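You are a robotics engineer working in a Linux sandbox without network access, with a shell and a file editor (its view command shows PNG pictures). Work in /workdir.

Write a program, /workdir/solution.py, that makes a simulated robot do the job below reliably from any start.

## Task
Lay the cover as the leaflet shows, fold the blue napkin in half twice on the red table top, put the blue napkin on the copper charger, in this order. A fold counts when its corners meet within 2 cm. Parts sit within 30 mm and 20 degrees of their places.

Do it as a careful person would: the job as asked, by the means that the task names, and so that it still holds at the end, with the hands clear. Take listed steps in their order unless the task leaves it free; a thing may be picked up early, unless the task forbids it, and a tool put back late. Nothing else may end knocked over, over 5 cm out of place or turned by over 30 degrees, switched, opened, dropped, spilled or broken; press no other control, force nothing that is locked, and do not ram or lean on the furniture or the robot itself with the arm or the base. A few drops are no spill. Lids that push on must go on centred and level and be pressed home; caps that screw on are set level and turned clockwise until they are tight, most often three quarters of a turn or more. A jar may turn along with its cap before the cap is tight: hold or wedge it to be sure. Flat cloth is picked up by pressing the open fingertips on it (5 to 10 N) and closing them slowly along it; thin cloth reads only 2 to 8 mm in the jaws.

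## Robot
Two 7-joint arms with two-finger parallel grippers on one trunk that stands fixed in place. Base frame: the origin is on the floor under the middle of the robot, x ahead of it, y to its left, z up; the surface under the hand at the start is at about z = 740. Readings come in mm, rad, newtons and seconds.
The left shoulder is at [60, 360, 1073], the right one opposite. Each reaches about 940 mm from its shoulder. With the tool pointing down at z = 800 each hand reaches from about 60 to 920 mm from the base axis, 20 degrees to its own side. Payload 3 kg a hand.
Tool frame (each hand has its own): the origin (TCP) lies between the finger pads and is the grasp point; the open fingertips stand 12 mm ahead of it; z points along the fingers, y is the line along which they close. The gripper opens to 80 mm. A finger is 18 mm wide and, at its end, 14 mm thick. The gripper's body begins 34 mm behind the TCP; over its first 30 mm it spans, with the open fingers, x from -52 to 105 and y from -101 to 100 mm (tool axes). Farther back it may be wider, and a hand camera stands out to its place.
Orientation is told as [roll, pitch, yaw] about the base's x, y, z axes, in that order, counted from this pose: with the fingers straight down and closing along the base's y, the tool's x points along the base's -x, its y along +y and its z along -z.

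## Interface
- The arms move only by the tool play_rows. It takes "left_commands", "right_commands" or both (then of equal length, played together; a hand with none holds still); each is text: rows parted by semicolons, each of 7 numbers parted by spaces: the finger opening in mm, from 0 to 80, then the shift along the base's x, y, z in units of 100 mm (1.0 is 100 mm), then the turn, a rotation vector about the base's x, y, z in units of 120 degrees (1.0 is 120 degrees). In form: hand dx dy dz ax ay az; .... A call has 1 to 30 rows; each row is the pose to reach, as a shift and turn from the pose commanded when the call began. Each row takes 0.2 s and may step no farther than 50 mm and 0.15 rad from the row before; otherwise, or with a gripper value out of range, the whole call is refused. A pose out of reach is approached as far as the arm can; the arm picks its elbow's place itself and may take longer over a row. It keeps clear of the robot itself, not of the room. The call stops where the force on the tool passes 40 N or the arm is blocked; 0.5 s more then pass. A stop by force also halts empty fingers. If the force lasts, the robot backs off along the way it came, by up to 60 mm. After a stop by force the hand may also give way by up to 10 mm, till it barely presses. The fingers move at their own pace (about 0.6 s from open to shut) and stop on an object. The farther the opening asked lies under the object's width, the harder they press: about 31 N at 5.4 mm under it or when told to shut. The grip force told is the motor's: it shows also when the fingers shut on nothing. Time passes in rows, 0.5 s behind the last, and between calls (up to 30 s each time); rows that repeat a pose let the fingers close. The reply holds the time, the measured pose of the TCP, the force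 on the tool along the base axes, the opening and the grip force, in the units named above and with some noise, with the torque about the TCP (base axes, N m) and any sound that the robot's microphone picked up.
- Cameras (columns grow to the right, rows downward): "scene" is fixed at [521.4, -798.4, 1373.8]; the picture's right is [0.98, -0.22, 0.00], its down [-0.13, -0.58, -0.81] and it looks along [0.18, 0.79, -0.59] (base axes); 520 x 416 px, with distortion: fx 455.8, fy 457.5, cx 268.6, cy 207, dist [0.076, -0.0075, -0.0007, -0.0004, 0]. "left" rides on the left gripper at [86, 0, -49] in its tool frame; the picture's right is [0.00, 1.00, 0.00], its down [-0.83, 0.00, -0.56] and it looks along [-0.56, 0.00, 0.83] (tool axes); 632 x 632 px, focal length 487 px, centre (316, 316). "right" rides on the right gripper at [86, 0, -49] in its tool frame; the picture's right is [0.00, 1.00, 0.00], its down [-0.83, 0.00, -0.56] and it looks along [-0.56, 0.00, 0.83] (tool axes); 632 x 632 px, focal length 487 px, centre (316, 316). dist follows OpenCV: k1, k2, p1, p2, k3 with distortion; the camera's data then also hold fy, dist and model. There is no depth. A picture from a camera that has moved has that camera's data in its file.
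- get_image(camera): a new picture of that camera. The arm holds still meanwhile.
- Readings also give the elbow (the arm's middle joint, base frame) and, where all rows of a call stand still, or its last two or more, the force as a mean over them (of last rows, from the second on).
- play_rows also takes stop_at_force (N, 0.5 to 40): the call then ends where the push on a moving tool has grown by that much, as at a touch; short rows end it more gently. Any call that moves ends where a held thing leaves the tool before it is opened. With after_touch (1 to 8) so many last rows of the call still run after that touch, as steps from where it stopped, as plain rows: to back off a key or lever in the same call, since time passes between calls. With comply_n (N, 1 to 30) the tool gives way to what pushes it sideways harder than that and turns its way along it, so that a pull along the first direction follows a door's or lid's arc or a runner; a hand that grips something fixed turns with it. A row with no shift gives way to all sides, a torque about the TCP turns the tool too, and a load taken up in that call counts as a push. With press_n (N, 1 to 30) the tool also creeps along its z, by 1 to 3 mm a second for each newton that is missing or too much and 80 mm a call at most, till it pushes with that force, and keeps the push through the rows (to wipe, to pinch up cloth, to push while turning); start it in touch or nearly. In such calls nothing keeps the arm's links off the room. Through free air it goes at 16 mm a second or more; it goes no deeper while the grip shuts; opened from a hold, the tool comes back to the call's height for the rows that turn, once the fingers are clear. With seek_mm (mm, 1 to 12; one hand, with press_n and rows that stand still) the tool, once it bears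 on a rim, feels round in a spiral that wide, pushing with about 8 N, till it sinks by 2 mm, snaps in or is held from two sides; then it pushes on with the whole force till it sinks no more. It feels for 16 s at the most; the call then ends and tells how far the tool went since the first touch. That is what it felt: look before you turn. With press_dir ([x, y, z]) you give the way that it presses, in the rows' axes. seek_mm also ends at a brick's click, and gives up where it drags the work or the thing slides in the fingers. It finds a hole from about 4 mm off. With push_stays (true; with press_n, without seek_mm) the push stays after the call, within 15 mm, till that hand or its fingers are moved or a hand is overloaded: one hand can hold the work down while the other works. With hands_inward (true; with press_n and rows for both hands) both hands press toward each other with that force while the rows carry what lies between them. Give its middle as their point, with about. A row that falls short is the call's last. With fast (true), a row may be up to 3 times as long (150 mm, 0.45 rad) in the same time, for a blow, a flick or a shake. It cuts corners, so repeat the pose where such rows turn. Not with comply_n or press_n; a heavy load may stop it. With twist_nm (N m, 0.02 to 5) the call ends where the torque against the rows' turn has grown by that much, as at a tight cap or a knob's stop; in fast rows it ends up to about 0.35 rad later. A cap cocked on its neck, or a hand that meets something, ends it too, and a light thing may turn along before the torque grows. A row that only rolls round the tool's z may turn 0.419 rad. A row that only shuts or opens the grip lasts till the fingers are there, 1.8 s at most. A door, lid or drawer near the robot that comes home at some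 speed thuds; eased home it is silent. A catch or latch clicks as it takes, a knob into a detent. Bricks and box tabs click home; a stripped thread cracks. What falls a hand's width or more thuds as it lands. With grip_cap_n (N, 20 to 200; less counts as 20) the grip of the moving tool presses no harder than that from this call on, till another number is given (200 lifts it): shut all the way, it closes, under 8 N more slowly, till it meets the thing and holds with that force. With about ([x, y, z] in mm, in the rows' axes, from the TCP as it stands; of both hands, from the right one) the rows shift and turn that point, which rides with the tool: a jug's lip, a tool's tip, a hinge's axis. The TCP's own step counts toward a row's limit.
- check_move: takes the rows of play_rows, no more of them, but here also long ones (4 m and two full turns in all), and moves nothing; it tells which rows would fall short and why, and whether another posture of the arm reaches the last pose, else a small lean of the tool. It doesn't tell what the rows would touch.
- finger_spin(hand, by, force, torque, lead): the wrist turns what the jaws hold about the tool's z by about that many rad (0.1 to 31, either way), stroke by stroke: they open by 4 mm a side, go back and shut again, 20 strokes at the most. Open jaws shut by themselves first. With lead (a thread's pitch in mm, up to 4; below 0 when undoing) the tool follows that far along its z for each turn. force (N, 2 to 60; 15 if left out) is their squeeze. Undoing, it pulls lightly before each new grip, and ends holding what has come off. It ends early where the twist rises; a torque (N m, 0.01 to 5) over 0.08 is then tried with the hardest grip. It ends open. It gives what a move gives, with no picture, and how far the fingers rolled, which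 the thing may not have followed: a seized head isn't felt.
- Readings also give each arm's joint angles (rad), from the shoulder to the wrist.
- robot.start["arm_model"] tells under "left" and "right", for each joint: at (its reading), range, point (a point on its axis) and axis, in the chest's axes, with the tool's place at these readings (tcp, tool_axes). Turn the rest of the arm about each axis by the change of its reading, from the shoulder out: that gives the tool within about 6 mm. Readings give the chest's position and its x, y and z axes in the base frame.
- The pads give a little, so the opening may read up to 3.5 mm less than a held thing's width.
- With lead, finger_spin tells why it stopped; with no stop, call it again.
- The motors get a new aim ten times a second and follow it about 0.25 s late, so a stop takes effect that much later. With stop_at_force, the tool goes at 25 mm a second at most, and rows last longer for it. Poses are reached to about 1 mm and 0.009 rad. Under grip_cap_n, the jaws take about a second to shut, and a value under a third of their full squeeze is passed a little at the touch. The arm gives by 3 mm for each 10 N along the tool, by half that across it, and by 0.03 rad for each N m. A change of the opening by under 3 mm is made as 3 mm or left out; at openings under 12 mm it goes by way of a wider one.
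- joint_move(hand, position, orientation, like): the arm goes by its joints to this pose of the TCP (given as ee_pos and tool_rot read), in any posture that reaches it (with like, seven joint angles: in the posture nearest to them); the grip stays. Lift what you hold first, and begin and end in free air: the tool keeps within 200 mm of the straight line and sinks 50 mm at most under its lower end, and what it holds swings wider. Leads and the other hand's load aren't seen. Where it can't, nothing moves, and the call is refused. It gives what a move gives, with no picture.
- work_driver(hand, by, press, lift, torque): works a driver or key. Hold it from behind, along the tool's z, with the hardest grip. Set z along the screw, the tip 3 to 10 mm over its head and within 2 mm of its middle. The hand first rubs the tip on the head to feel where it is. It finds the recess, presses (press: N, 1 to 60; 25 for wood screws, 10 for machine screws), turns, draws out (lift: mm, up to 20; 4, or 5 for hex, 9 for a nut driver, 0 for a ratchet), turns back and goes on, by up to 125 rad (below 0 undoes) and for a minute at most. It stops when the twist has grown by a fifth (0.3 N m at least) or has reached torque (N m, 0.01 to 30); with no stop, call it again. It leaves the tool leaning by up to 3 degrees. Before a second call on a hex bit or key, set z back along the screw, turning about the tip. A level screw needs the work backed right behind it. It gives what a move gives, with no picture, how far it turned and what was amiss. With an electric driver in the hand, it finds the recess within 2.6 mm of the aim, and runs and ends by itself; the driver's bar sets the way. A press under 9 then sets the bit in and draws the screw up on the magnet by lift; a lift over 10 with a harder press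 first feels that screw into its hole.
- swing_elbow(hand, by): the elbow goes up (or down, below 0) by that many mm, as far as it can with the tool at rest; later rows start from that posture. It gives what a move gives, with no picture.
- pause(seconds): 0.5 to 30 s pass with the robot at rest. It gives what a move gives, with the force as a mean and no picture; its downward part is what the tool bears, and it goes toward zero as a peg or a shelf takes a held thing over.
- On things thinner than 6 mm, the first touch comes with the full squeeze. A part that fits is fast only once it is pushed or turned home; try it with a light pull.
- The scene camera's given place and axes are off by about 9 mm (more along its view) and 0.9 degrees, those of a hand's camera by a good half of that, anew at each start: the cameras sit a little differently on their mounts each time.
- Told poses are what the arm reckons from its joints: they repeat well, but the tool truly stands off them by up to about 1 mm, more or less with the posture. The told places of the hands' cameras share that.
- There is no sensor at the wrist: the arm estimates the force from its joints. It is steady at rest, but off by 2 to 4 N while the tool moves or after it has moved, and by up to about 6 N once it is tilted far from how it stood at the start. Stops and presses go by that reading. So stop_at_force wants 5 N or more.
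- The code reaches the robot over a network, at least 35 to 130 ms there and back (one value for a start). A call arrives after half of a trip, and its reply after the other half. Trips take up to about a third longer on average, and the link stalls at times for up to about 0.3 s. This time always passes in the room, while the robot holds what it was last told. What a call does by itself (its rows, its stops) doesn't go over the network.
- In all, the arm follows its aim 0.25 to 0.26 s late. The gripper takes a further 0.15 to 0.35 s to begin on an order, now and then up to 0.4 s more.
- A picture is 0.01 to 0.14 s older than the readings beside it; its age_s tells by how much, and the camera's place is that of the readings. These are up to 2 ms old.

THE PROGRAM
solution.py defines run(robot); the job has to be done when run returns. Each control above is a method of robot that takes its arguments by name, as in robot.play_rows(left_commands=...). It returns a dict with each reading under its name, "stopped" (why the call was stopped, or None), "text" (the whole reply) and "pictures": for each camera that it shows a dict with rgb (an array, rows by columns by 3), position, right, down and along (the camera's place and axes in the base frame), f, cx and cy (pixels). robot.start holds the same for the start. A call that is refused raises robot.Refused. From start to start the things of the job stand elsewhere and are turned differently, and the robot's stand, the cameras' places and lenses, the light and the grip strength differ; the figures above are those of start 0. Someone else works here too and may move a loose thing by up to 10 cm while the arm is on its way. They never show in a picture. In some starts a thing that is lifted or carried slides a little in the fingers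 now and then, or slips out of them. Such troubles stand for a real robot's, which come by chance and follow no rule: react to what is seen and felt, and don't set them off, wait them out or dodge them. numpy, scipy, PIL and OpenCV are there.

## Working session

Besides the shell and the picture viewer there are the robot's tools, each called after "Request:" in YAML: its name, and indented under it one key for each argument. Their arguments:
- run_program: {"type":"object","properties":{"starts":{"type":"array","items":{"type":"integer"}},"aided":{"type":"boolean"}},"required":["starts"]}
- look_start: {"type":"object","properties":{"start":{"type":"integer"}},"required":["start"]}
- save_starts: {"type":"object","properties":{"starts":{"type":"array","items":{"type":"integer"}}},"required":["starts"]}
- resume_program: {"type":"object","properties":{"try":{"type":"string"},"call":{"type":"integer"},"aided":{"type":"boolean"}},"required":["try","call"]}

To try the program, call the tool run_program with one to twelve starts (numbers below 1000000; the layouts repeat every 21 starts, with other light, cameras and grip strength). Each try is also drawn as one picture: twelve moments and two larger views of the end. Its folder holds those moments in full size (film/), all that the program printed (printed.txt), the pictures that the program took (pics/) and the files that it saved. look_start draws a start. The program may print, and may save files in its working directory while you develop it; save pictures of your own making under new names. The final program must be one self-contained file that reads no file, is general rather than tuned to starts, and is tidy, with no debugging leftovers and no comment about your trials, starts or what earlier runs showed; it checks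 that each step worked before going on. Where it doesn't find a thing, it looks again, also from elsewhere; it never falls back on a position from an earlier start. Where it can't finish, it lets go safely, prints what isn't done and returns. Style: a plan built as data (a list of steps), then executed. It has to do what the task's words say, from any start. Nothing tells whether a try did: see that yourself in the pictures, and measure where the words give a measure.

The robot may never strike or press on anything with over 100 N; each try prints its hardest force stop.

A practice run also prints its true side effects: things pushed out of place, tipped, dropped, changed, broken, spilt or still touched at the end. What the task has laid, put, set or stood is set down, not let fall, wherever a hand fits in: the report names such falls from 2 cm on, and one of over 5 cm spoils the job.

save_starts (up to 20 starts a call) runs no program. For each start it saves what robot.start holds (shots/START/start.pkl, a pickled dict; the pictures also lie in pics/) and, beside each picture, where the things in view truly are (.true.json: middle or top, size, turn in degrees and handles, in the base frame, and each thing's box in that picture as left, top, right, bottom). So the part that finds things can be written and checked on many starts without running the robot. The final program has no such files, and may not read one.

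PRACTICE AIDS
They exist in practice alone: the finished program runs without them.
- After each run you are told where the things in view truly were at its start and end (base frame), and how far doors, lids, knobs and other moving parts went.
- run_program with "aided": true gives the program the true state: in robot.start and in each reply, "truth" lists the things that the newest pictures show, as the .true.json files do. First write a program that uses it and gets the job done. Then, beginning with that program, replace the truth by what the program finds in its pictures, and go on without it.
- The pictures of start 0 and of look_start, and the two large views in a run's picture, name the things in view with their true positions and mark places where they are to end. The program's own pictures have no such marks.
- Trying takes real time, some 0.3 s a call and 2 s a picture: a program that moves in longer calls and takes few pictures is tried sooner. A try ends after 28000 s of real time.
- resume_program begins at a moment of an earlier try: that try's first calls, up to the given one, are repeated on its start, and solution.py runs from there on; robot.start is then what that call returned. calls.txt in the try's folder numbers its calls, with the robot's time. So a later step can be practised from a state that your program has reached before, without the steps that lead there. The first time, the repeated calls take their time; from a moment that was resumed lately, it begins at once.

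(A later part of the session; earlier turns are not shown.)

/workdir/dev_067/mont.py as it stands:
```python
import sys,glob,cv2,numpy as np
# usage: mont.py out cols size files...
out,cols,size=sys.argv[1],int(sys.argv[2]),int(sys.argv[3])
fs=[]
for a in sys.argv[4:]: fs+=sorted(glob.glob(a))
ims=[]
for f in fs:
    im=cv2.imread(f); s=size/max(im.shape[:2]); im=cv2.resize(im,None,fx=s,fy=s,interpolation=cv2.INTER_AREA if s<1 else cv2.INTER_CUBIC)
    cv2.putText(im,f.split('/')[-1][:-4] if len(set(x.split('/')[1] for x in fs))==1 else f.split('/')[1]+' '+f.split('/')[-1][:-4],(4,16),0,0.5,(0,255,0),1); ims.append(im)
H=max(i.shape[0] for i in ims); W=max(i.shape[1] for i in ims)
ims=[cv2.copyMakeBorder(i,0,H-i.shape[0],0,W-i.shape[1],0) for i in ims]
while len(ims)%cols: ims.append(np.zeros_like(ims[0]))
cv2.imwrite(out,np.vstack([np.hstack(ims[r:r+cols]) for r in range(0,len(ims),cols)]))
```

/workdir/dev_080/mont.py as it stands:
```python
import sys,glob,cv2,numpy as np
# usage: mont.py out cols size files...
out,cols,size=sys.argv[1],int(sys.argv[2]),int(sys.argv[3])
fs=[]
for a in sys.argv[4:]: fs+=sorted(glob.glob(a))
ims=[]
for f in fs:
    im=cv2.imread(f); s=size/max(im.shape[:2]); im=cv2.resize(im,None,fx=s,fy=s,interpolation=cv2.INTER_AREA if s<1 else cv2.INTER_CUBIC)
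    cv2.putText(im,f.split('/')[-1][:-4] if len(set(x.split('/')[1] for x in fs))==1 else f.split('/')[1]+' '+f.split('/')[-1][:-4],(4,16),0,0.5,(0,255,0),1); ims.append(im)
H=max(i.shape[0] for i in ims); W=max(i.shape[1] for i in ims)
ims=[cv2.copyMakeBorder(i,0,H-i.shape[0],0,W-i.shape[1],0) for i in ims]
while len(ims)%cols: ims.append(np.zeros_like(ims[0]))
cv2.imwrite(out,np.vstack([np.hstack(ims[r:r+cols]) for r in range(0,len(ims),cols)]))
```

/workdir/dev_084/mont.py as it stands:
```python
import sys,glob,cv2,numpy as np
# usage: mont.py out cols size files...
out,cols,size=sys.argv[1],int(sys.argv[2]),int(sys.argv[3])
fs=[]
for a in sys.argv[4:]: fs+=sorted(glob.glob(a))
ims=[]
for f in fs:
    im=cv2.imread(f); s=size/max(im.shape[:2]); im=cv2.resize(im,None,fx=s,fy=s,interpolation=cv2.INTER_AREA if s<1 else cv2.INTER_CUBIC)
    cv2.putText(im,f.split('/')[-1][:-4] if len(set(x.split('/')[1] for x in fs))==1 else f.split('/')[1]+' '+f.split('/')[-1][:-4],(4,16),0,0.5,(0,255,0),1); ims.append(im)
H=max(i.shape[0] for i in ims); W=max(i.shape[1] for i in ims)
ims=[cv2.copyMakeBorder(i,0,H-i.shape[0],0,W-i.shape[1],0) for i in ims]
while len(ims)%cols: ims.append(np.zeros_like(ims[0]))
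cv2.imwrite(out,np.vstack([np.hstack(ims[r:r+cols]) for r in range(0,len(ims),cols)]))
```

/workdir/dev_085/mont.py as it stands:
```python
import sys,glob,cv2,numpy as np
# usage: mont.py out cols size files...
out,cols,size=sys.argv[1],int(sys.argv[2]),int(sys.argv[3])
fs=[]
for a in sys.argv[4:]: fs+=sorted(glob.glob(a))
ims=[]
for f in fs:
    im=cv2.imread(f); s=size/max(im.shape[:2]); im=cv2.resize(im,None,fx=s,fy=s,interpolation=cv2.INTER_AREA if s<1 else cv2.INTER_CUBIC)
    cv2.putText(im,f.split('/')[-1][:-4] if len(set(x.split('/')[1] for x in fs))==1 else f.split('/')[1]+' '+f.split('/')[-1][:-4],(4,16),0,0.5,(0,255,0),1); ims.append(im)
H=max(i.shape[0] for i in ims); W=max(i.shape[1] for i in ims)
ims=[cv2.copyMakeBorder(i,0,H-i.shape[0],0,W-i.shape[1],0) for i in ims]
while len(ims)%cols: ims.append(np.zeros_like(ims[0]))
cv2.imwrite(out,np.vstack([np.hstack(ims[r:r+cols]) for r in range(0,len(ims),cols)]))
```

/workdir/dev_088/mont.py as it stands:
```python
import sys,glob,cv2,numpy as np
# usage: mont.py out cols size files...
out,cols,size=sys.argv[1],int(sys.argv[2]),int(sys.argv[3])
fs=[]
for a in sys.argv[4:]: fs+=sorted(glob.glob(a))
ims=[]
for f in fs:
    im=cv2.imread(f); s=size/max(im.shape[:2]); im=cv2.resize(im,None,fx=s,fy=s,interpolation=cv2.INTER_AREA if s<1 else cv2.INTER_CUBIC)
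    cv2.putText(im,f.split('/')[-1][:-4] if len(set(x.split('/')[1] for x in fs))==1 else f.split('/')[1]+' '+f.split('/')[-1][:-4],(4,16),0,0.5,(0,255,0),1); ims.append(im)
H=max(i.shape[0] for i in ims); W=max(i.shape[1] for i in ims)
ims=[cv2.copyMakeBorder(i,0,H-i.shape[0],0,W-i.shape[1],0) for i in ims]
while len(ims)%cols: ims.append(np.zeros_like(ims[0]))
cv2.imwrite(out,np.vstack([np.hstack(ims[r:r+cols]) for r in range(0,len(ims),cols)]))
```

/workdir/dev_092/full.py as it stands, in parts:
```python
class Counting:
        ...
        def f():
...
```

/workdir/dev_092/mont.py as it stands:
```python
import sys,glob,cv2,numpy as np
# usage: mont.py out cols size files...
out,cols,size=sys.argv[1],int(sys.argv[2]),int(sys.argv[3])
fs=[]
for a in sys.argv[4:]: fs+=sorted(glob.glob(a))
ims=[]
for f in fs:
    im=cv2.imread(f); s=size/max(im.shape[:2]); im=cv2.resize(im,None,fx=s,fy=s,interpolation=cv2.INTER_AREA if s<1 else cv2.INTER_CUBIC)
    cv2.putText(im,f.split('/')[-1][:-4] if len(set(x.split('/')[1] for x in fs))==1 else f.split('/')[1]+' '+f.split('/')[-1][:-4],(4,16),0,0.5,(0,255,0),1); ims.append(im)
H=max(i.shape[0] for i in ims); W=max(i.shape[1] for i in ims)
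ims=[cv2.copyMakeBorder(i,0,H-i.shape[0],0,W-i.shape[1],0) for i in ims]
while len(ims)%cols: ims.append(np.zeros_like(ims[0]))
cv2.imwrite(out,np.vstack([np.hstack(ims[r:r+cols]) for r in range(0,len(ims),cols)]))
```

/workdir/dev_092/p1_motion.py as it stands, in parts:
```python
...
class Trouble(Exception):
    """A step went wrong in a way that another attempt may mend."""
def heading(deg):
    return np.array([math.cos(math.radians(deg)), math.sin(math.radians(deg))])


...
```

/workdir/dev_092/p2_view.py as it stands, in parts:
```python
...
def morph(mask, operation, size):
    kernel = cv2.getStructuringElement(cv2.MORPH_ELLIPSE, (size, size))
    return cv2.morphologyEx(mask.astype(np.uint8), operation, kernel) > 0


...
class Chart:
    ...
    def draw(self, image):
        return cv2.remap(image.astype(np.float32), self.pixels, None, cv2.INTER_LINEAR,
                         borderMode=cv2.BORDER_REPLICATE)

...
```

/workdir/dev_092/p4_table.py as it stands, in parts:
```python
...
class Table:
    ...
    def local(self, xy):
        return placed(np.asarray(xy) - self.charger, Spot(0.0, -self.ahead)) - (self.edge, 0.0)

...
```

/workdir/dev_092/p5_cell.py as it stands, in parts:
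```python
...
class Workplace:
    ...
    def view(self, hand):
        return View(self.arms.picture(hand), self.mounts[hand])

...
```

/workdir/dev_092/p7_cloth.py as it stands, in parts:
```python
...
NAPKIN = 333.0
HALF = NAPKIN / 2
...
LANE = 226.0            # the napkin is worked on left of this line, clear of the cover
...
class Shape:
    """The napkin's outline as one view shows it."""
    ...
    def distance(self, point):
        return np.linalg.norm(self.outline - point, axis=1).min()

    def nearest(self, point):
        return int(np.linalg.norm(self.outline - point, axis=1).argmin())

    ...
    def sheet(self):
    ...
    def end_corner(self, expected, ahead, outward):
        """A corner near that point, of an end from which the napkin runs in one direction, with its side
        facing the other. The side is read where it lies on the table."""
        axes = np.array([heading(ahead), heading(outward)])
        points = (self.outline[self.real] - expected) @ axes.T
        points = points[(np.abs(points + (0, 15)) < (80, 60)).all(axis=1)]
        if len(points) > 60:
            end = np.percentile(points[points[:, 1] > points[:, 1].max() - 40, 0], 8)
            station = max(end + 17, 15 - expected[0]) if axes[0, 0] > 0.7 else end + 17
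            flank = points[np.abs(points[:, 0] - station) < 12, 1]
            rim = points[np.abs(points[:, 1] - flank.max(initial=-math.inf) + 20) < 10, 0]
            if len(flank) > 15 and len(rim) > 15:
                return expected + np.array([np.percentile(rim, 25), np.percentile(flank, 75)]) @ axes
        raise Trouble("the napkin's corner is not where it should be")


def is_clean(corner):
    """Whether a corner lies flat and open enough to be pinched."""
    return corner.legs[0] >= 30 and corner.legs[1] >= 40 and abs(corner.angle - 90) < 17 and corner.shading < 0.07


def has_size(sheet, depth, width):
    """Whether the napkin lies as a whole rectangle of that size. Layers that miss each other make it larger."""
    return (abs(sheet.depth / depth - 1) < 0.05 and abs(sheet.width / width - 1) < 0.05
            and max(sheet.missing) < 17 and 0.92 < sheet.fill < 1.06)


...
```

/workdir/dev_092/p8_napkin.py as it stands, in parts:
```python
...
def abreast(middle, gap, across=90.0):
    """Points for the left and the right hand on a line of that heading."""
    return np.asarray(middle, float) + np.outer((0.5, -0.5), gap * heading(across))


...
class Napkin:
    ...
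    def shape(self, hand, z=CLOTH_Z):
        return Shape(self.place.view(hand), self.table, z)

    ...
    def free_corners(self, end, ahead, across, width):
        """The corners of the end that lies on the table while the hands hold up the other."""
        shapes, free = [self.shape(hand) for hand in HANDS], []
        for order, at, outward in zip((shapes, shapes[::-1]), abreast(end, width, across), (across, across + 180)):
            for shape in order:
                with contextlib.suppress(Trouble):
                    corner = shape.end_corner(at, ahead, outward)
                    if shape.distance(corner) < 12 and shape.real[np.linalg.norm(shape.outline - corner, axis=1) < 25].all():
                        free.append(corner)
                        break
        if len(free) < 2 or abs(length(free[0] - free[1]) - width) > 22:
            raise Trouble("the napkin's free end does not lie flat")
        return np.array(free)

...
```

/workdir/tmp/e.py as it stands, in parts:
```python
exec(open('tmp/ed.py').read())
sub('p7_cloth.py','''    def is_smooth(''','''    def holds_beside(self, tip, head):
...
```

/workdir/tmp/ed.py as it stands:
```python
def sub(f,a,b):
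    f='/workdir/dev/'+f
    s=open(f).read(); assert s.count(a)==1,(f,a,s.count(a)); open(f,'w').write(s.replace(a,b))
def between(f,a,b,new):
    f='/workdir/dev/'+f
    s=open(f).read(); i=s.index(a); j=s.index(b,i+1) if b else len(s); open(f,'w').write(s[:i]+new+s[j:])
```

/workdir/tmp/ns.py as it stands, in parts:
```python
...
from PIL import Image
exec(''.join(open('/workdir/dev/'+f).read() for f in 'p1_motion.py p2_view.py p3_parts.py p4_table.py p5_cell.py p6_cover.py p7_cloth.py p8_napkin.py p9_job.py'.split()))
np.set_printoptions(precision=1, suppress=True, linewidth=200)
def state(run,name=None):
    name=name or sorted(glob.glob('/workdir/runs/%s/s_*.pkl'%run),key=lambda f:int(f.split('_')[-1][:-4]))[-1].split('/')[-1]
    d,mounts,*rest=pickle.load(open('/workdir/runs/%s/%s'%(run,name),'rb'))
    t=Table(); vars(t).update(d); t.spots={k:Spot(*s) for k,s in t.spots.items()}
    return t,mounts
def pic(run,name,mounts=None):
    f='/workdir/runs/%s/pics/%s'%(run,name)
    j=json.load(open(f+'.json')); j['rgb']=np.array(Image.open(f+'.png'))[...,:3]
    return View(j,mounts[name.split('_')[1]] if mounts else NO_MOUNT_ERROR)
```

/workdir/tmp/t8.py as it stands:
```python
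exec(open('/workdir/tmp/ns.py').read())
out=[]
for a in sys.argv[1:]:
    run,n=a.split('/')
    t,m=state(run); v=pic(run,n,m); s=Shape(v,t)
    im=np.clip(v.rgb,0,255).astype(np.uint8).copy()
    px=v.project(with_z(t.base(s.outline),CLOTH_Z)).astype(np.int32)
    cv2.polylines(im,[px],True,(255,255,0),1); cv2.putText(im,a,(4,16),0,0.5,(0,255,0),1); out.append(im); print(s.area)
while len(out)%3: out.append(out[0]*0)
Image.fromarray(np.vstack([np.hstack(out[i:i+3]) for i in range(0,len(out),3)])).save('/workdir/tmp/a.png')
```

View /workdir/tmp/a.png

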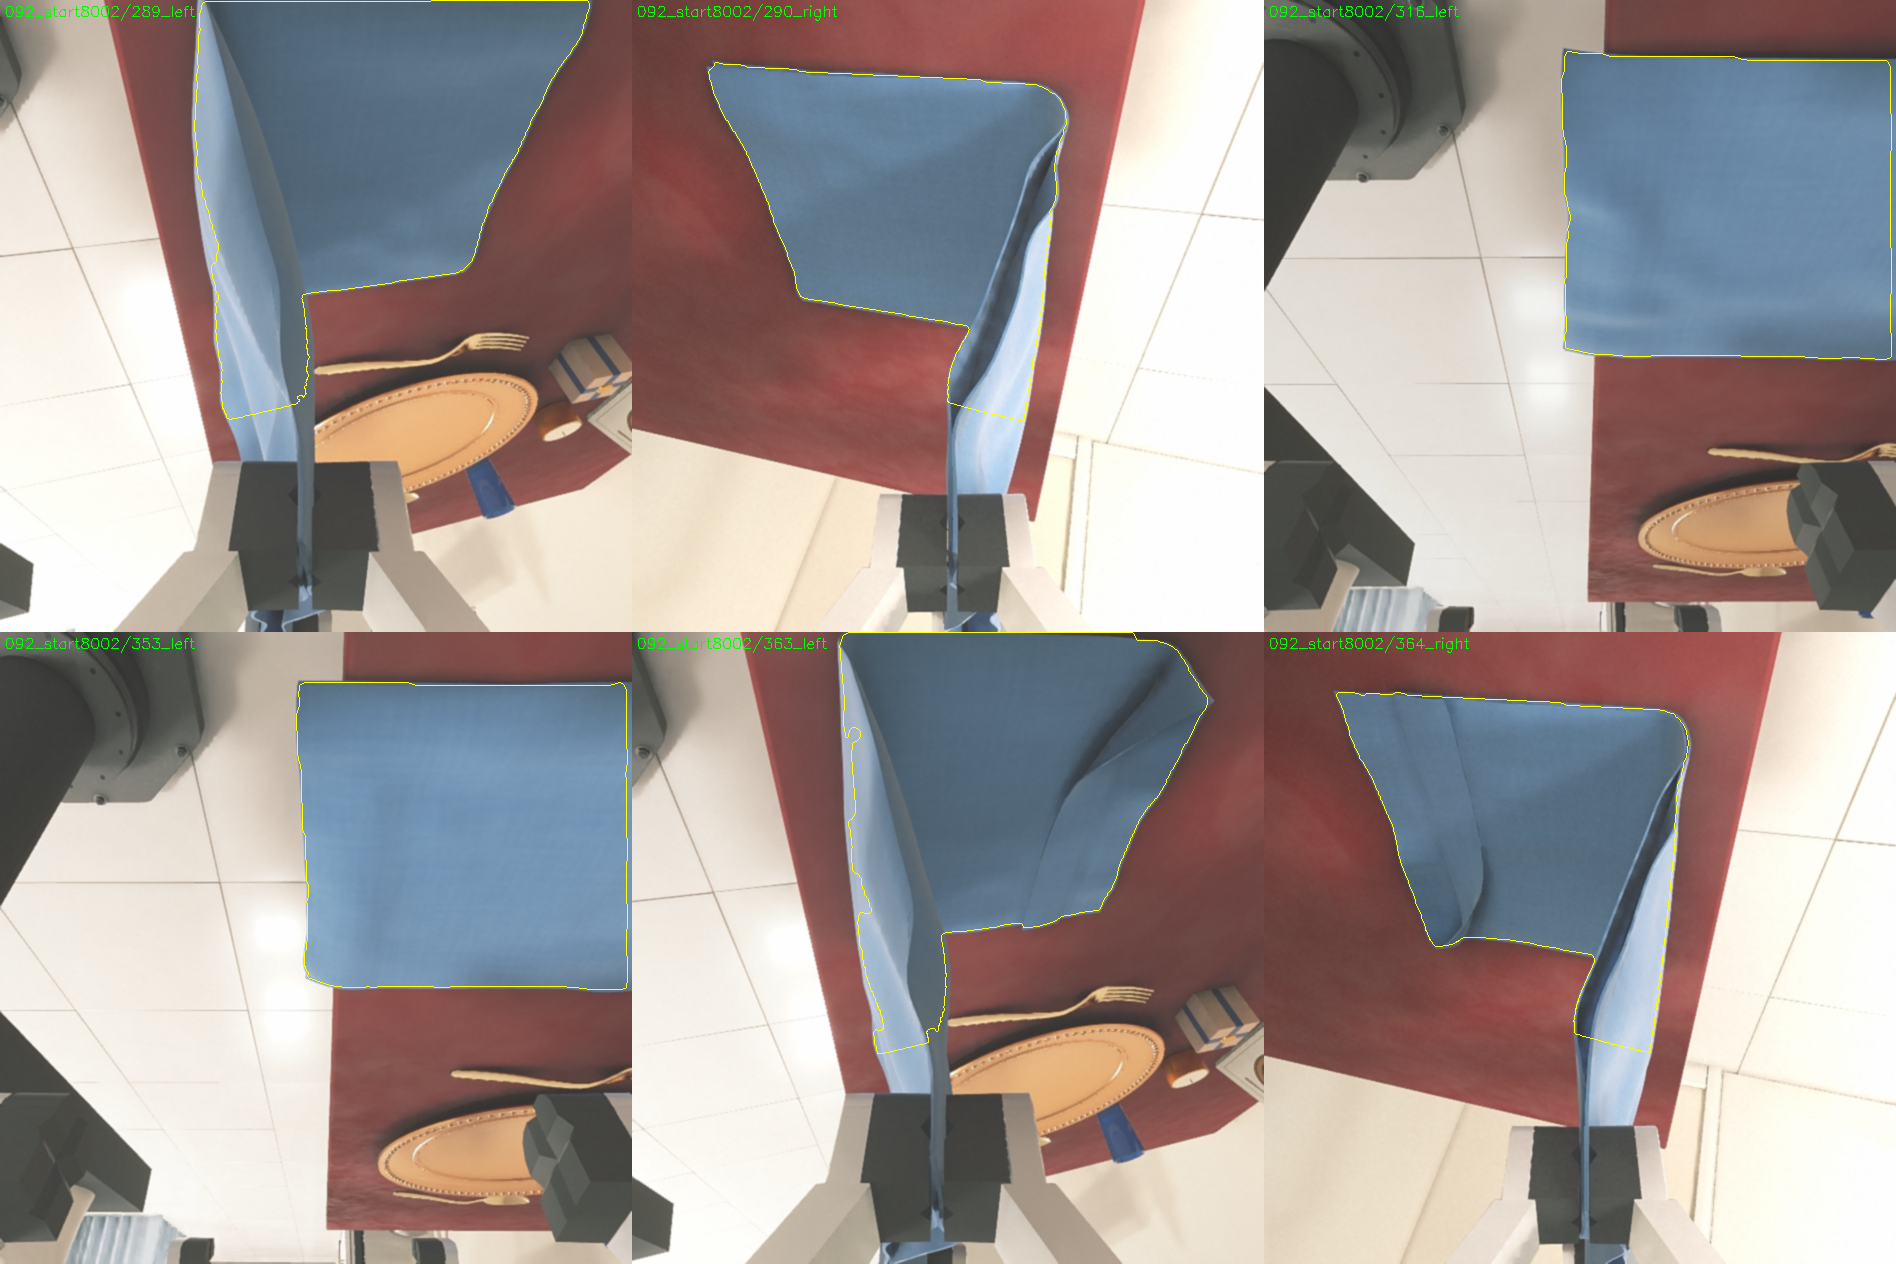

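```bash
cd /workdir; python3 - <<'EOF'
exec(open('tmp/ed.py').read())
sub('p7_cloth.py','''        raise Trouble("the napkin's corner is not where it should be")
''','''        raise Trouble("the napkin's corner is not where it should be")

    def ends_at(self, corner, outward):
        """Whether the view shows the outline all round a corner, and no cloth that stands out beyond it."""
        reach = np.linalg.norm(self.outline - corner, axis=1)
        return (reach.min() < 12 and self.real[reach < 25].all()
                and ((self.outline[reach < 40] - corner) @ heading(outward)).max() < 14)
''')
sub('p8_napkin.py','''                    if shape.distance(corner) < 12 and shape.real[np.linalg.norm(shape.outline - corner, axis=1) < 25].all():
''','''                    if shape.ends_at(corner, outward):
''')
EOF
grep -n "distance(" dev/p[1-9]_*.py | grep -v old
cat > tmp/t9.py <<'EOF'
exec(open('/workdir/tmp/ns.py').read())
import os,re
for run in sorted(r for r in os.listdir('/workdir/runs') if r[:3] in sys.argv[1].split(',')):
    try: t,m=state(run)
    except Exception: continue
    names=sorted(f[:-4] for f in os.listdir('/workdir/runs/%s/pics'%run) if f.endswith('.png'))
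    for a,b in zip(names,names[1:]):
        if a.endswith('left') and b.endswith('right') and int(b.split('_')[0])==int(a.split('_')[0])+1:
            vs=[pic(run,n,m) for n in (a,b)]
            at=np.array([t.local(v.at[:2]) for v in vs]); z=vs[0].at[2]
            if abs(at[0,0]-at[1,0])>200: kind=1; end=(HALF-10,max(LANE+30,t.local((0,90))[1])); ahead,across,width=90,0,NAPKIN
            elif z>935 and abs(at[0,1]-at[1,1])<340 and z<1000: kind=2; end=(190,at[:,1].mean()); ahead,across,width=180,90,HALF
            else: continue
            try: shapes=[Shape(v,t) for v in vs]
            except Trouble: continue
            res=[]
            for order,e,outward in zip((shapes,shapes[::-1]),abreast(end,width,across),(across,across+180)):
                r=[]
                for s in order:
                    try:
                        c=s.end_corner(e,ahead,outward); reach=np.linalg.norm(s.outline-c,axis=1)
                        r.append((np.rint(c).astype(int).tolist(),'OK' if s.ends_at(c,outward) else 'no',int(((s.outline[reach<40]-c)@heading(outward)).max())))
                    except Trouble: r.append(None)
                res.append(r)
            print(run,a,kind,int(z),res)
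EOF
python3 tmp/t9.py 091,092
```

```text
dev/p7_cloth.py:51:    def distance(self, point):
091_start7000 340_left 1 1047 [[([309, 269], 'OK', 1), ([327, 287], 'no', 36)], [([-16, 274], 'OK', 0), ([-4, 277], 'OK', 8)]]
091_start7000 378_left 2 939 [[None, ([181, 445], 'OK', 0)], [([188, 282], 'OK', 0), ([184, 280], 'OK', 0)]]
091_start7001 309_left 1 1040 [[([318, 277], 'OK', 0), ([308, 283], 'OK', 5)], [([-11, 274], 'OK', 1), ([-20, 273], 'OK', 0)]]
091_start7001 363_left 2 935 [[([191, 426], 'OK', 1), ([191, 429], 'OK', 0)], [([185, 264], 'OK', 0), ([182, 266], 'OK', 0)]]
091_start7002 284_left 1 1048 [[([313, 270], 'OK', 1), ([336, 307], 'no', 39)], [([-15, 278], 'OK', 1), ([1, 278], 'OK', 2)]]
091_start7002 314_left 2 938 [[([193, 430], 'OK', 0), ([190, 432], 'OK', 0)], [([188, 269], 'OK', 0), ([190, 270], 'OK', 0)]]
091_start7002 319_left 2 938 [[([189, 430], 'OK', 0), ([185, 433], 'OK', 0)], [([184, 269], 'OK', 0), ([185, 270], 'OK', 0)]]
091_start7005 295_left 1 1042 [[([314, 272], 'OK', 1), ([314, 273], 'OK', 2)], [([-14, 278], 'OK', 1), ([-22, 276], 'OK', 0)]]
091_start7005 330_left 2 935 [[([187, 430], 'OK', 0), ([184, 431], 'OK', 0)], [([184, 269], 'OK', 0), ([184, 270], 'OK', 1)]]
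091_start7006 282_left 1 1040 [[([319, 270], 'OK', 1), ([323, 270], 'OK', 1)], [([-7, 273], 'OK', 1), ([-14, 272], 'OK', 3)]]
091_start7008 286_left 1 1045 [[([316, 271], 'OK', 2), ([323, 270], 'OK', 0)], [([-10, 276], 'OK', 0), ([-32, 305], 'no', 23)]]
091_start7008 316_left 2 936 [[([195, 431], 'OK', 1), ([193, 433], 'OK', 1)], [([193, 270], 'OK', 0), ([192, 271], 'OK', 0)]]
091_start7008 321_left 2 937 [[([182, 432], 'OK', 0), ([181, 435], 'OK', 0)], [([183, 272], 'OK', 0), ([181, 272], 'OK', 0)]]
091_start7009 278_left 1 1042 [[([314, 271], 'OK', 1), ([361, 321], 'no', 34)], [([-14, 281], 'OK', 0), ([-39, 320], 'no', 35)]]
091_start7010 278_left 1 1045 [[([316, 365], 'OK', 1), ([320, 363], 'OK', 0)], [([-11, 370], 'OK', 1), ([-7, 370], 'OK', 11)]]
091_start7010 308_left 2 939 [[([196, 521], 'OK', 0), ([192, 523], 'OK', 0)], [([189, 360], 'OK', 0), ([192, 359], 'OK', 0)]]
091_start7010 313_left 2 938 [[([189, 521], 'OK', 0), ([184, 523], 'OK', 0)], [([182, 360], 'OK', 0), ([185, 360], 'OK', 0)]]
091_start7011 307_left 1 1052 [[([315, 275], 'OK', 1), ([311, 277], 'OK', 6)], [([-11, 286], 'OK', 0), ([3, 286], 'no', 20)]]
091_start7011 336_left 2 941 [[([194, 434], 'OK', 0), ([190, 435], 'OK', 0)], [None, ([188, 272], 'OK', 0)]]
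091_start7011 341_left 2 942 [[([192, 434], 'OK', 0), ([189, 435], 'OK', 0)], [None, ([187, 272], 'OK', 0)]]
091_start7011 346_left 2 941 [[([180, 434], 'OK', 0), ([176, 435], 'OK', 0)], [None, ([176, 271], 'OK', 0)]]
091_start7012 286_left 1 1046 [[([317, 275], 'OK', 0), ([317, 272], 'OK', 1)], [([-10, 278], 'OK', 1), ([-14, 276], 'OK', 4)]]
091_start7012 316_left 2 938 [[([193, 434], 'OK', 0), ([195, 436], 'OK', 0)], [([191, 272], 'OK', 0), ([188, 274], 'OK', 0)]]
091_start7012 321_left 2 938 [[([187, 434], 'OK', 0), ([188, 436], 'OK', 0)], [([184, 272], 'OK', 0), ([182, 274], 'OK', 0)]]
092_start8001 282_left 1 1039 [[([315, 276], 'OK', 1), ([364, 300], 'no', 34)], [([-12, 282], 'OK', 1), None]]
092_start8002 263_left 1 1039 [[([315, 272], 'OK', 1), ([320, 272], 'OK', 0)], [([-13, 277], 'OK', 1), ([-10, 277], 'OK', 2)]]
092_start8002 326_left 2 936 [[([191, 423], 'no', 39), ([196, 473], 'OK', 0)], [([190, 305], 'OK', 0), ([188, 301], 'OK', 0)]]
092_start8002 363_left 2 936 [[([195, 443], 'no', 7), ([173, 468], 'OK', 6)], [([189, 290], 'OK', 0), ([188, 290], 'OK', 6)]]
092_start8003 278_left 1 1043 [[([315, 273], 'OK', 1), None], [([-11, 276], 'OK', 0), ([-13, 280], 'OK', 1)]]
092_start8003 304_left 2 936 [[([193, 380], 'no', 38), ([197, 431], 'OK', 0)], [([195, 269], 'OK', 0), ([193, 269], 'OK', 0)]]
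092_start8003 346_left 2 937 [[([190, 471], 'OK', 2), ([189, 477], 'OK', 2)], [([181, 310], 'OK', 0), ([179, 308], 'OK', 0)]]
092_start8004 287_left 1 1052 [[([314, 270], 'OK', 1), ([319, 269], 'OK', 0)], [([-12, 274], 'OK', 1), ([9, 276], 'no', 17)]]
092_start8004 313_left 2 943 [[([194, 399], 'no', 32), ([192, 436], 'OK', 0)], [([191, 271], 'OK', 0), ([191, 271], 'OK', 0)]]
092_start8004 350_left 2 943 [[([199, 469], 'OK', 3), ([198, 482], 'OK', 0)], [([192, 312], 'OK', 0), ([191, 307], 'OK', 0)]]
092_start8004 354_left 2 942 [[([180, 469], 'OK', 2), ([178, 482], 'OK', 0)], [([174, 312], 'OK', 0), ([173, 308], 'OK', 0)]]
092_start8005 295_left 1 1048 [[([313, 277], 'OK', 2), ([321, 277], 'OK', 0)], [([-13, 283], 'OK', 1), ([-21, 284], 'no', 39)]]
092_start8005 321_left 2 939 [[([196, 434], 'OK', 0), ([192, 437], 'OK', 0)], [([193, 275], 'OK', 0), ([193, 274], 'OK', 0)]]
092_start8005 325_left 2 938 [[([182, 434], 'OK', 0), ([178, 437], 'OK', 0)], [([179, 275], 'OK', 0), ([179, 274], 'OK', 1)]]
092_start8006 329_left 1 1045 [[([313, 268], 'OK', 1), ([317, 269], 'OK', 0)], [([-14, 284], 'OK', 1), ([-10, 282], 'OK', 2)]]
092_start8006 355_left 2 937 [[([194, 431], 'OK', 0), ([193, 434], 'OK', 0)], [([190, 273], 'no', 1), ([189, 271], 'OK', 0)]]
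092_start8006 359_left 2 937 [[([184, 432], 'OK', 0), ([183, 435], 'OK', 0)], [None, ([180, 272], 'OK', 0)]]
092_start8007 285_left 1 1043 [[([315, 274], 'OK', 1), None], [([-13, 280], 'OK', 0), ([-21, 282], 'OK', 2)]]
092_start8009 541_left 1 1041 [[([318, 273], 'OK', 1), None], [([-10, 275], 'OK', 1), ([-41, 324], 'no', 39)]]
092_start8010 285_left 1 1047 [[([318, 274], 'OK', 1), ([323, 272], 'OK', 0)], [([-8, 272], 'OK', 1), ([-47, 324], 'no', 29)]]
092_start8010 310_left 2 939 [[([200, 430], 'OK', 0), ([200, 437], 'OK', 0)], [([194, 269], 'OK', 0), ([192, 267], 'OK', 0)]]
092_start8010 315_left 2 940 [[([183, 430], 'OK', 0), ([184, 438], 'OK', 0)], [([181, 269], 'OK', 0), ([177, 268], 'OK', 0)]]
092_start8011 284_left 1 1053 [[([316, 275], 'OK', 1), ([321, 276], 'OK', 0)], [([-9, 280], 'OK', 0), ([-2, 280], 'OK', 7)]]
092_start8011 310_left 2 943 [[([196, 437], 'OK', 0), ([196, 440], 'OK', 0)], [([194, 276], 'OK', 0), ([192, 277], 'OK', 0)]]
092_start8011 314_left 2 943 [[([180, 437], 'OK', 0), ([180, 441], 'OK', 0)], [([179, 277], 'OK', 0), ([176, 278], 'OK', 0)]]
092_start8012 307_left 1 1042 [[([314, 261], 'OK', 1), ([319, 260], 'OK', 0)], [([-14, 266], 'OK', 1), ([-19, 265], 'OK', 1)]]
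```

```bash
cd /workdir; python3 - <<'EOF'
exec(open('tmp/ed.py').read())
sub('p7_cloth.py','''heading(outward)).max() < 14)''','''heading(outward)).max() < 10)''')
between('p7_cloth.py','    def distance(self, point):','    def nearest(self','')
EOF
cat > tmp/t10.py <<'EOF'
exec(open('/workdir/tmp/ns.py').read())
import os,re
for run in sorted(r for r in os.listdir('/workdir/runs') if r[:3] in sys.argv[1].split(',')):
    try: t,m=state(run)
    except Exception: continue
    names=sorted(f[:-4] for f in os.listdir('/workdir/runs/%s/pics'%run) if f.endswith('.png'))
    res=[]
    for a in names:
        if 'scene' in a or int(a.split('_')[0])<200: continue
        v=pic(run,a,m)
        if v.at[2]<1100: continue
        try: s=Shape(v,t)
        except Trouble: continue
        sh=s.sheet()
        kind='H' if has_size(sh,NAPKIN,HALF) else 'Q' if has_size(sh,HALF,HALF) else None
        if kind and s.real.all():
            slope = ndimage.gaussian_gradient_magnitude(np.log(s.chart.draw(s.chart.view.light) + 4), 1.2)
            res.append('%s%s:%d/%d'%(kind,a[:3],(slope[morph(s.mask, cv2.MORPH_ERODE, 37)] > 0.05).sum(),(slope[morph(s.mask, cv2.MORPH_ERODE, 29)] > 0.025).sum()))
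    print(run,' '.join(res))
EOF
python3 tmp/t10.py 091,092;  python3 tmp/t8.py 092_start8002/304_left 092_start8002/341_left 092_start8002/373_left
```

```text
091_start7000 H351:0/0 H355:0/0
091_start7001 H320:0/0 H324:0/0 Q374:0/10 Q378:0/12 Q390:0/0 Q402:0/0 Q411:0/0 Q441:0/0 Q445:0/0
091_start7002 H295:0/0 H299:0/0 Q330:0/29 Q334:0/6 Q347:0/0 Q359:0/0 Q368:0/0 Q424:0/0 Q428:0/0
091_start7004 
091_start7005 H306:0/0 H310:0/0 Q341:0/20 Q345:0/18 Q357:0/0 Q369:0/0 Q378:0/0 Q408:0/0 Q412:0/0
091_start7006 H293:0/0 H297:0/0 Q337:0/0 Q341:0/0 Q354:0/0 Q366:0/0 Q375:0/0 Q406:0/0 Q410:0/0
091_start7007 
091_start7008 H297:0/0 H301:0/0 Q332:0/0 Q336:0/0 Q349:0/0 Q361:0/0 Q370:0/0 Q400:0/0 Q404:0/0
091_start7009 H289:0/0 H293:0/0 Q324:0/0 Q328:0/0 Q341:0/0 Q353:0/0 Q362:0/0 Q396:0/0 Q400:0/0
091_start7010 H289:0/0 H293:0/0 Q324:0/0 Q328:0/0 Q341:0/0 Q353:0/0 Q362:0/0 Q395:0/0 Q399:0/0
091_start7011 H317:0/0 H321:0/0 Q357:0/0 Q361:0/0 Q373:0/0 Q385:0/0 Q394:0/0 Q428:0/0 Q432:0/0
091_start7012 H297:0/0 H301:0/0 Q332:0/3 Q336:0/40 Q349:0/0 Q361:0/0 Q370:0/0 Q400:0/0 Q404:0/0
092_start8001 H292:0/0 H294:0/0 Q322:0/0 Q324:0/0 Q336:0/0 Q348:0/0 Q355:0/0 Q387:0/0 Q389:0/0
092_start8002 H273:0/0 H275:0/0 H304:0/0 H341:274/752 Q373:0/58 Q375:0/51 Q386:0/0 Q398:0/71 Q405:0/89 Q435:0/17 Q437:0/20
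092_start8003 H288:0/0 H290:0/0 H319:0/0 Q355:0/279 Q357:0/270 Q369:0/5 Q381:0/0 Q388:0/0 Q418:0/0 Q420:0/0
092_start8004 H297:0/0 H299:0/0 H328:0/0 Q364:0/0 Q366:0/0 Q378:0/0 Q390:0/0 Q397:0/0 Q426:0/0 Q428:0/0
092_start8005 H305:0/0 H307:0/0 Q335:0/0 Q337:0/0 Q349:0/0 Q361:0/0 Q368:0/0 Q397:0/0 Q399:0/0
092_start8006 H339:0/0 H341:0/0 Q368:0/22 Q371:0/0 Q382:0/0 Q394:0/0 Q401:0/0 Q430:0/0 Q432:0/0
092_start8007 H295:0/0 H297:0/0 Q325:0/0 Q327:0/0 Q339:0/0 Q351:0/0 Q358:0/0 Q398:0/281 Q425:0/0 Q427:0/0
092_start8008 
092_start8009 H551:0/0 H553:0/0 Q579:0/0 Q581:0/0 Q593:0/0 Q604:0/0 Q612:0/0 Q638:0/0 Q640:0/0
092_start8010 H294:0/0 H297:0/0 Q324:0/0 Q326:0/0 Q338:0/0 Q350:0/0 Q358:0/0 Q385:0/0 Q387:0/0
092_start8011 H294:0/0 H296:0/0 Q324:0/80 Q326:0/92 Q338:0/0 Q350:0/0 Q357:0/0 Q385:0/0 Q387:0/0
092_start8012 H316:0/0 H319:0/0 Q346:0/47 Q348:0/50 Q360:0/0 Q372:0/0 Q379:0/0 Q407:0/0 Q409:0/0
55112.5
54804.0
27417.0
```

View /workdir/tmp/a.png

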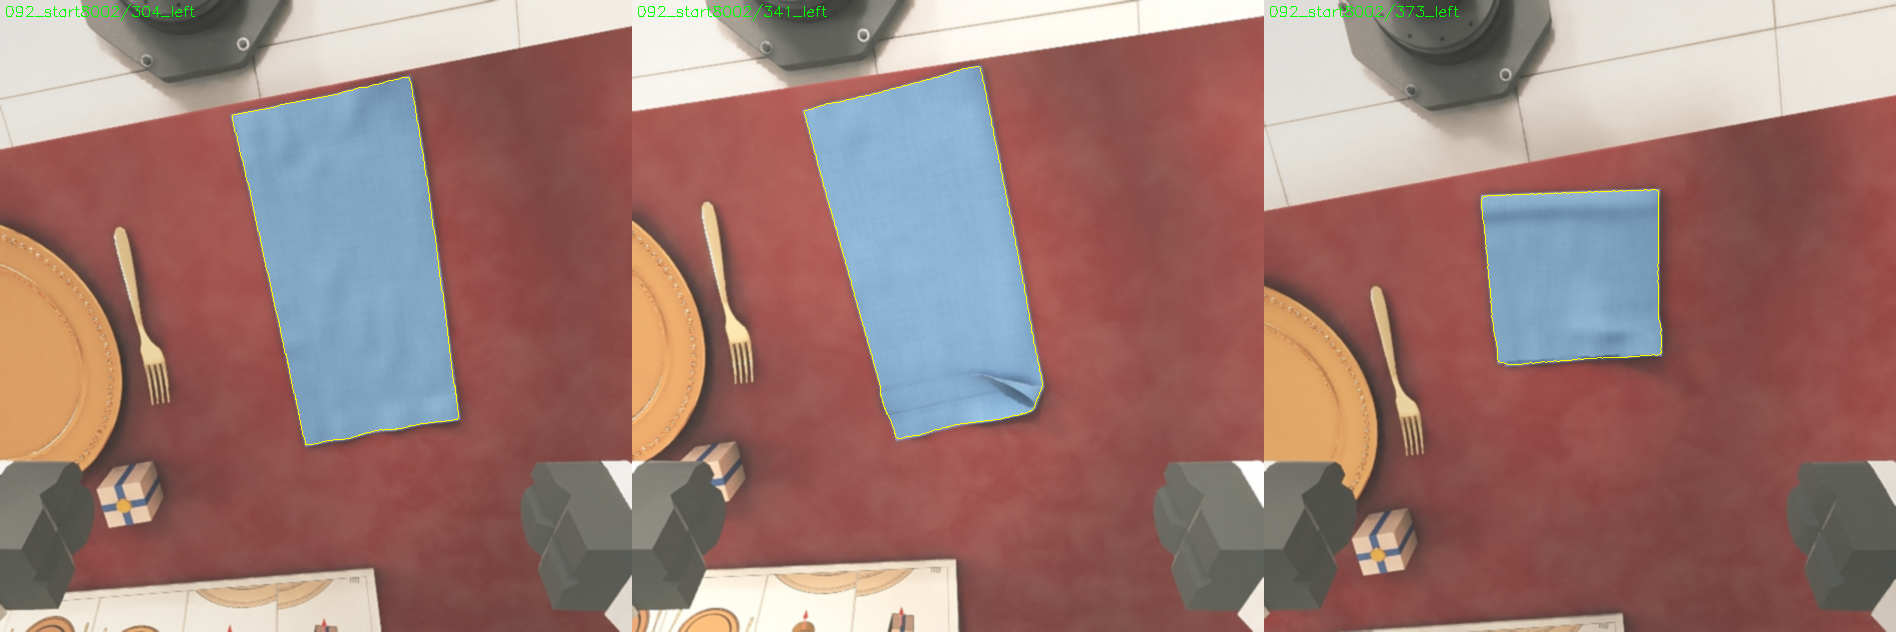

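```bash
cd /workdir; ls runs/092_start8008/pics | grep png | tr '\n' ' ' | cut -c300-1100; echo; ls runs/092_start8009/pics | grep png | tr '\n' ' ' | cut -c200-1000; ls runs/092_start8008/*.pkl runs/092_start8009/*.pkl
```

```text
56_right.png 060_left.png 063_left.png 073_left.png 075_left.png 078_left.png 089_left.png 093_right.png 097_left.png 100_left.png 110_left.png 114_right.png 116_right.png 127_right.png 129_right.png 133_left.png 135_left.png 148_left.png 152_right.png 154_right.png 167_left.png 169_left.png 171_left.png 173_left.png 177_right.png 179_right.png 181_right.png 185_left.png 187_left.png 189_left.png 191_left.png 194_left.png 196_left.png 198_left.png 201_right.png 205_left.png 208_right.png 211_left.png 213_left.png 217_right.png 219_right.png 222_left.png 225_right.png 229_left.png 231_left.png 234_right.png 237_left.png 241_right.png 243_right.png 246_left.png 248_left.png 251_right.png 255_left.png 258_right.png 260_right.png 262_right.png 264_right.png 267_right.png 269_right.png 271_right

.png 032_left.png 034_left.png 038_right.png 041_right.png 043_right.png 047_left.png 051_right.png 054_right.png 056_right.png 071_right.png 075_left.png 077_left.png 081_right.png 083_right.png 087_left.png 091_right.png 095_left.png 098_left.png 108_left.png 112_right.png 116_left.png 118_left.png 129_left.png 133_right.png 135_right.png 145_right.png 147_right.png 150_right.png 152_right.png 163_right.png 166_right.png 168_right.png 170_right.png 183_right.png 185_right.png 187_right.png 190_right.png 192_right.png 194_right.png 196_right.png 198_right.png 202_right.png 204_right.png 211_right.png 213_right.png 215_right.png 219_right.png 221_right.png 223_right.png 226_right.png 228_right.png 230_right.png 232_right.png 234_right.png 237_right.png 239_right.png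 241_right.png 244_right.
runs/092_start8008/s_0.pkl
runs/092_start8008/s_102.pkl
runs/092_start8008/s_216.pkl
runs/092_start8008/s_287.pkl
runs/092_start8008/s_358.pkl
runs/092_start8008/s_42.pkl
runs/092_start8008/s_71.pkl
runs/092_start8009/s_0.pkl
runs/092_start8009/s_118.pkl
runs/092_start8009/s_134.pkl
runs/092_start8009/s_151.pkl
runs/092_start8009/s_39.pkl
runs/092_start8009/s_399.pkl
runs/092_start8009/s_453.pkl
runs/092_start8009/s_457.pkl
runs/092_start8009/s_496.pkl
runs/092_start8009/s_524.pkl
runs/092_start8009/s_548.pkl
runs/092_start8009/s_581.pkl
runs/092_start8009/s_583.pkl
runs/092_start8009/s_70.pkl
runs/092_start8009/s_87.pkl
```

```bash
cd /workdir; R=runs/092_start8008/pics; Q=runs/092_start8009/pics; python3 dev/mont.py tmp/a.png 4 480 $R/167_left.png $R/169_left.png $R/171_left.png $R/173_left.png $R/177_right.png $R/179_right.png $R/181_right.png $R/185_left.png $Q/166_right.png $Q/168_right.png $Q/170_right.png $Q/183_right.png $Q/185_right.png $Q/187_right.png $Q/190_right.png $Q/192_right.png; sed -n 140,200p runs/092_start8009/calls.txt | tr '\n' ';'
```

```text
140 267.2 s get_image;141 270.3 s play_rows;142 272.2 s play_rows;143 272.9 s play_rows;144 279.5 s play_rows;145 286.0 s play_rows;146 288.6 s play_rows;147 291.6 s play_rows;148 292.7 s play_rows;149 294.0 s play_rows;150 295.8 s play_rows;151 295.8 s get_image;152 298.9 s play_rows;153 299.0 s get_image;154 302.4 s play_rows;155 302.4 s get_image;156 305.3 s play_rows;157 305.4 s get_image;158 309.9 s play_rows;159 310.0 s get_image;160 313.4 s play_rows;161 313.4 s get_image;162 316.2 s play_rows;163 316.2 s get_image;164 321.2 s play_rows;165 321.3 s get_image;166 327.9 s play_rows;167 329.4 s play_rows;168 329.5 s get_image;169 339.3 s play_rows;170 339.4 s get_image;171 342.5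 s play_rows;172 344.3 s play_rows;173 345.6 s play_rows;174 346.9 s play_rows;175 350.7 s play_rows;176 350.7 s get_image;177 353.6 s play_rows;178 353.7 s get_image;179 358.7 s play_rows;180 358.7 s get_image;181 365.3 s play_rows;182 366.9 s play_rows;183 366.9 s get_image;184 377.2 s play_rows;185 377.2 s get_image;186 380.1 s play_rows;187 380.2 s get_image;188 384.7 s play_rows;189 384.8 s get_image;190 391.4 s play_rows;191 391.5 s get_image;192 394.9 s play_rows;193 394.9 s get_image;194 397.8 s play_rows;195 397.9 s get_image;196 402.4 s play_rows;197 402.5 s get_image;198 405.8 s play_rows;199 405.9 s get_image;200 408.6 s play_rows;
```

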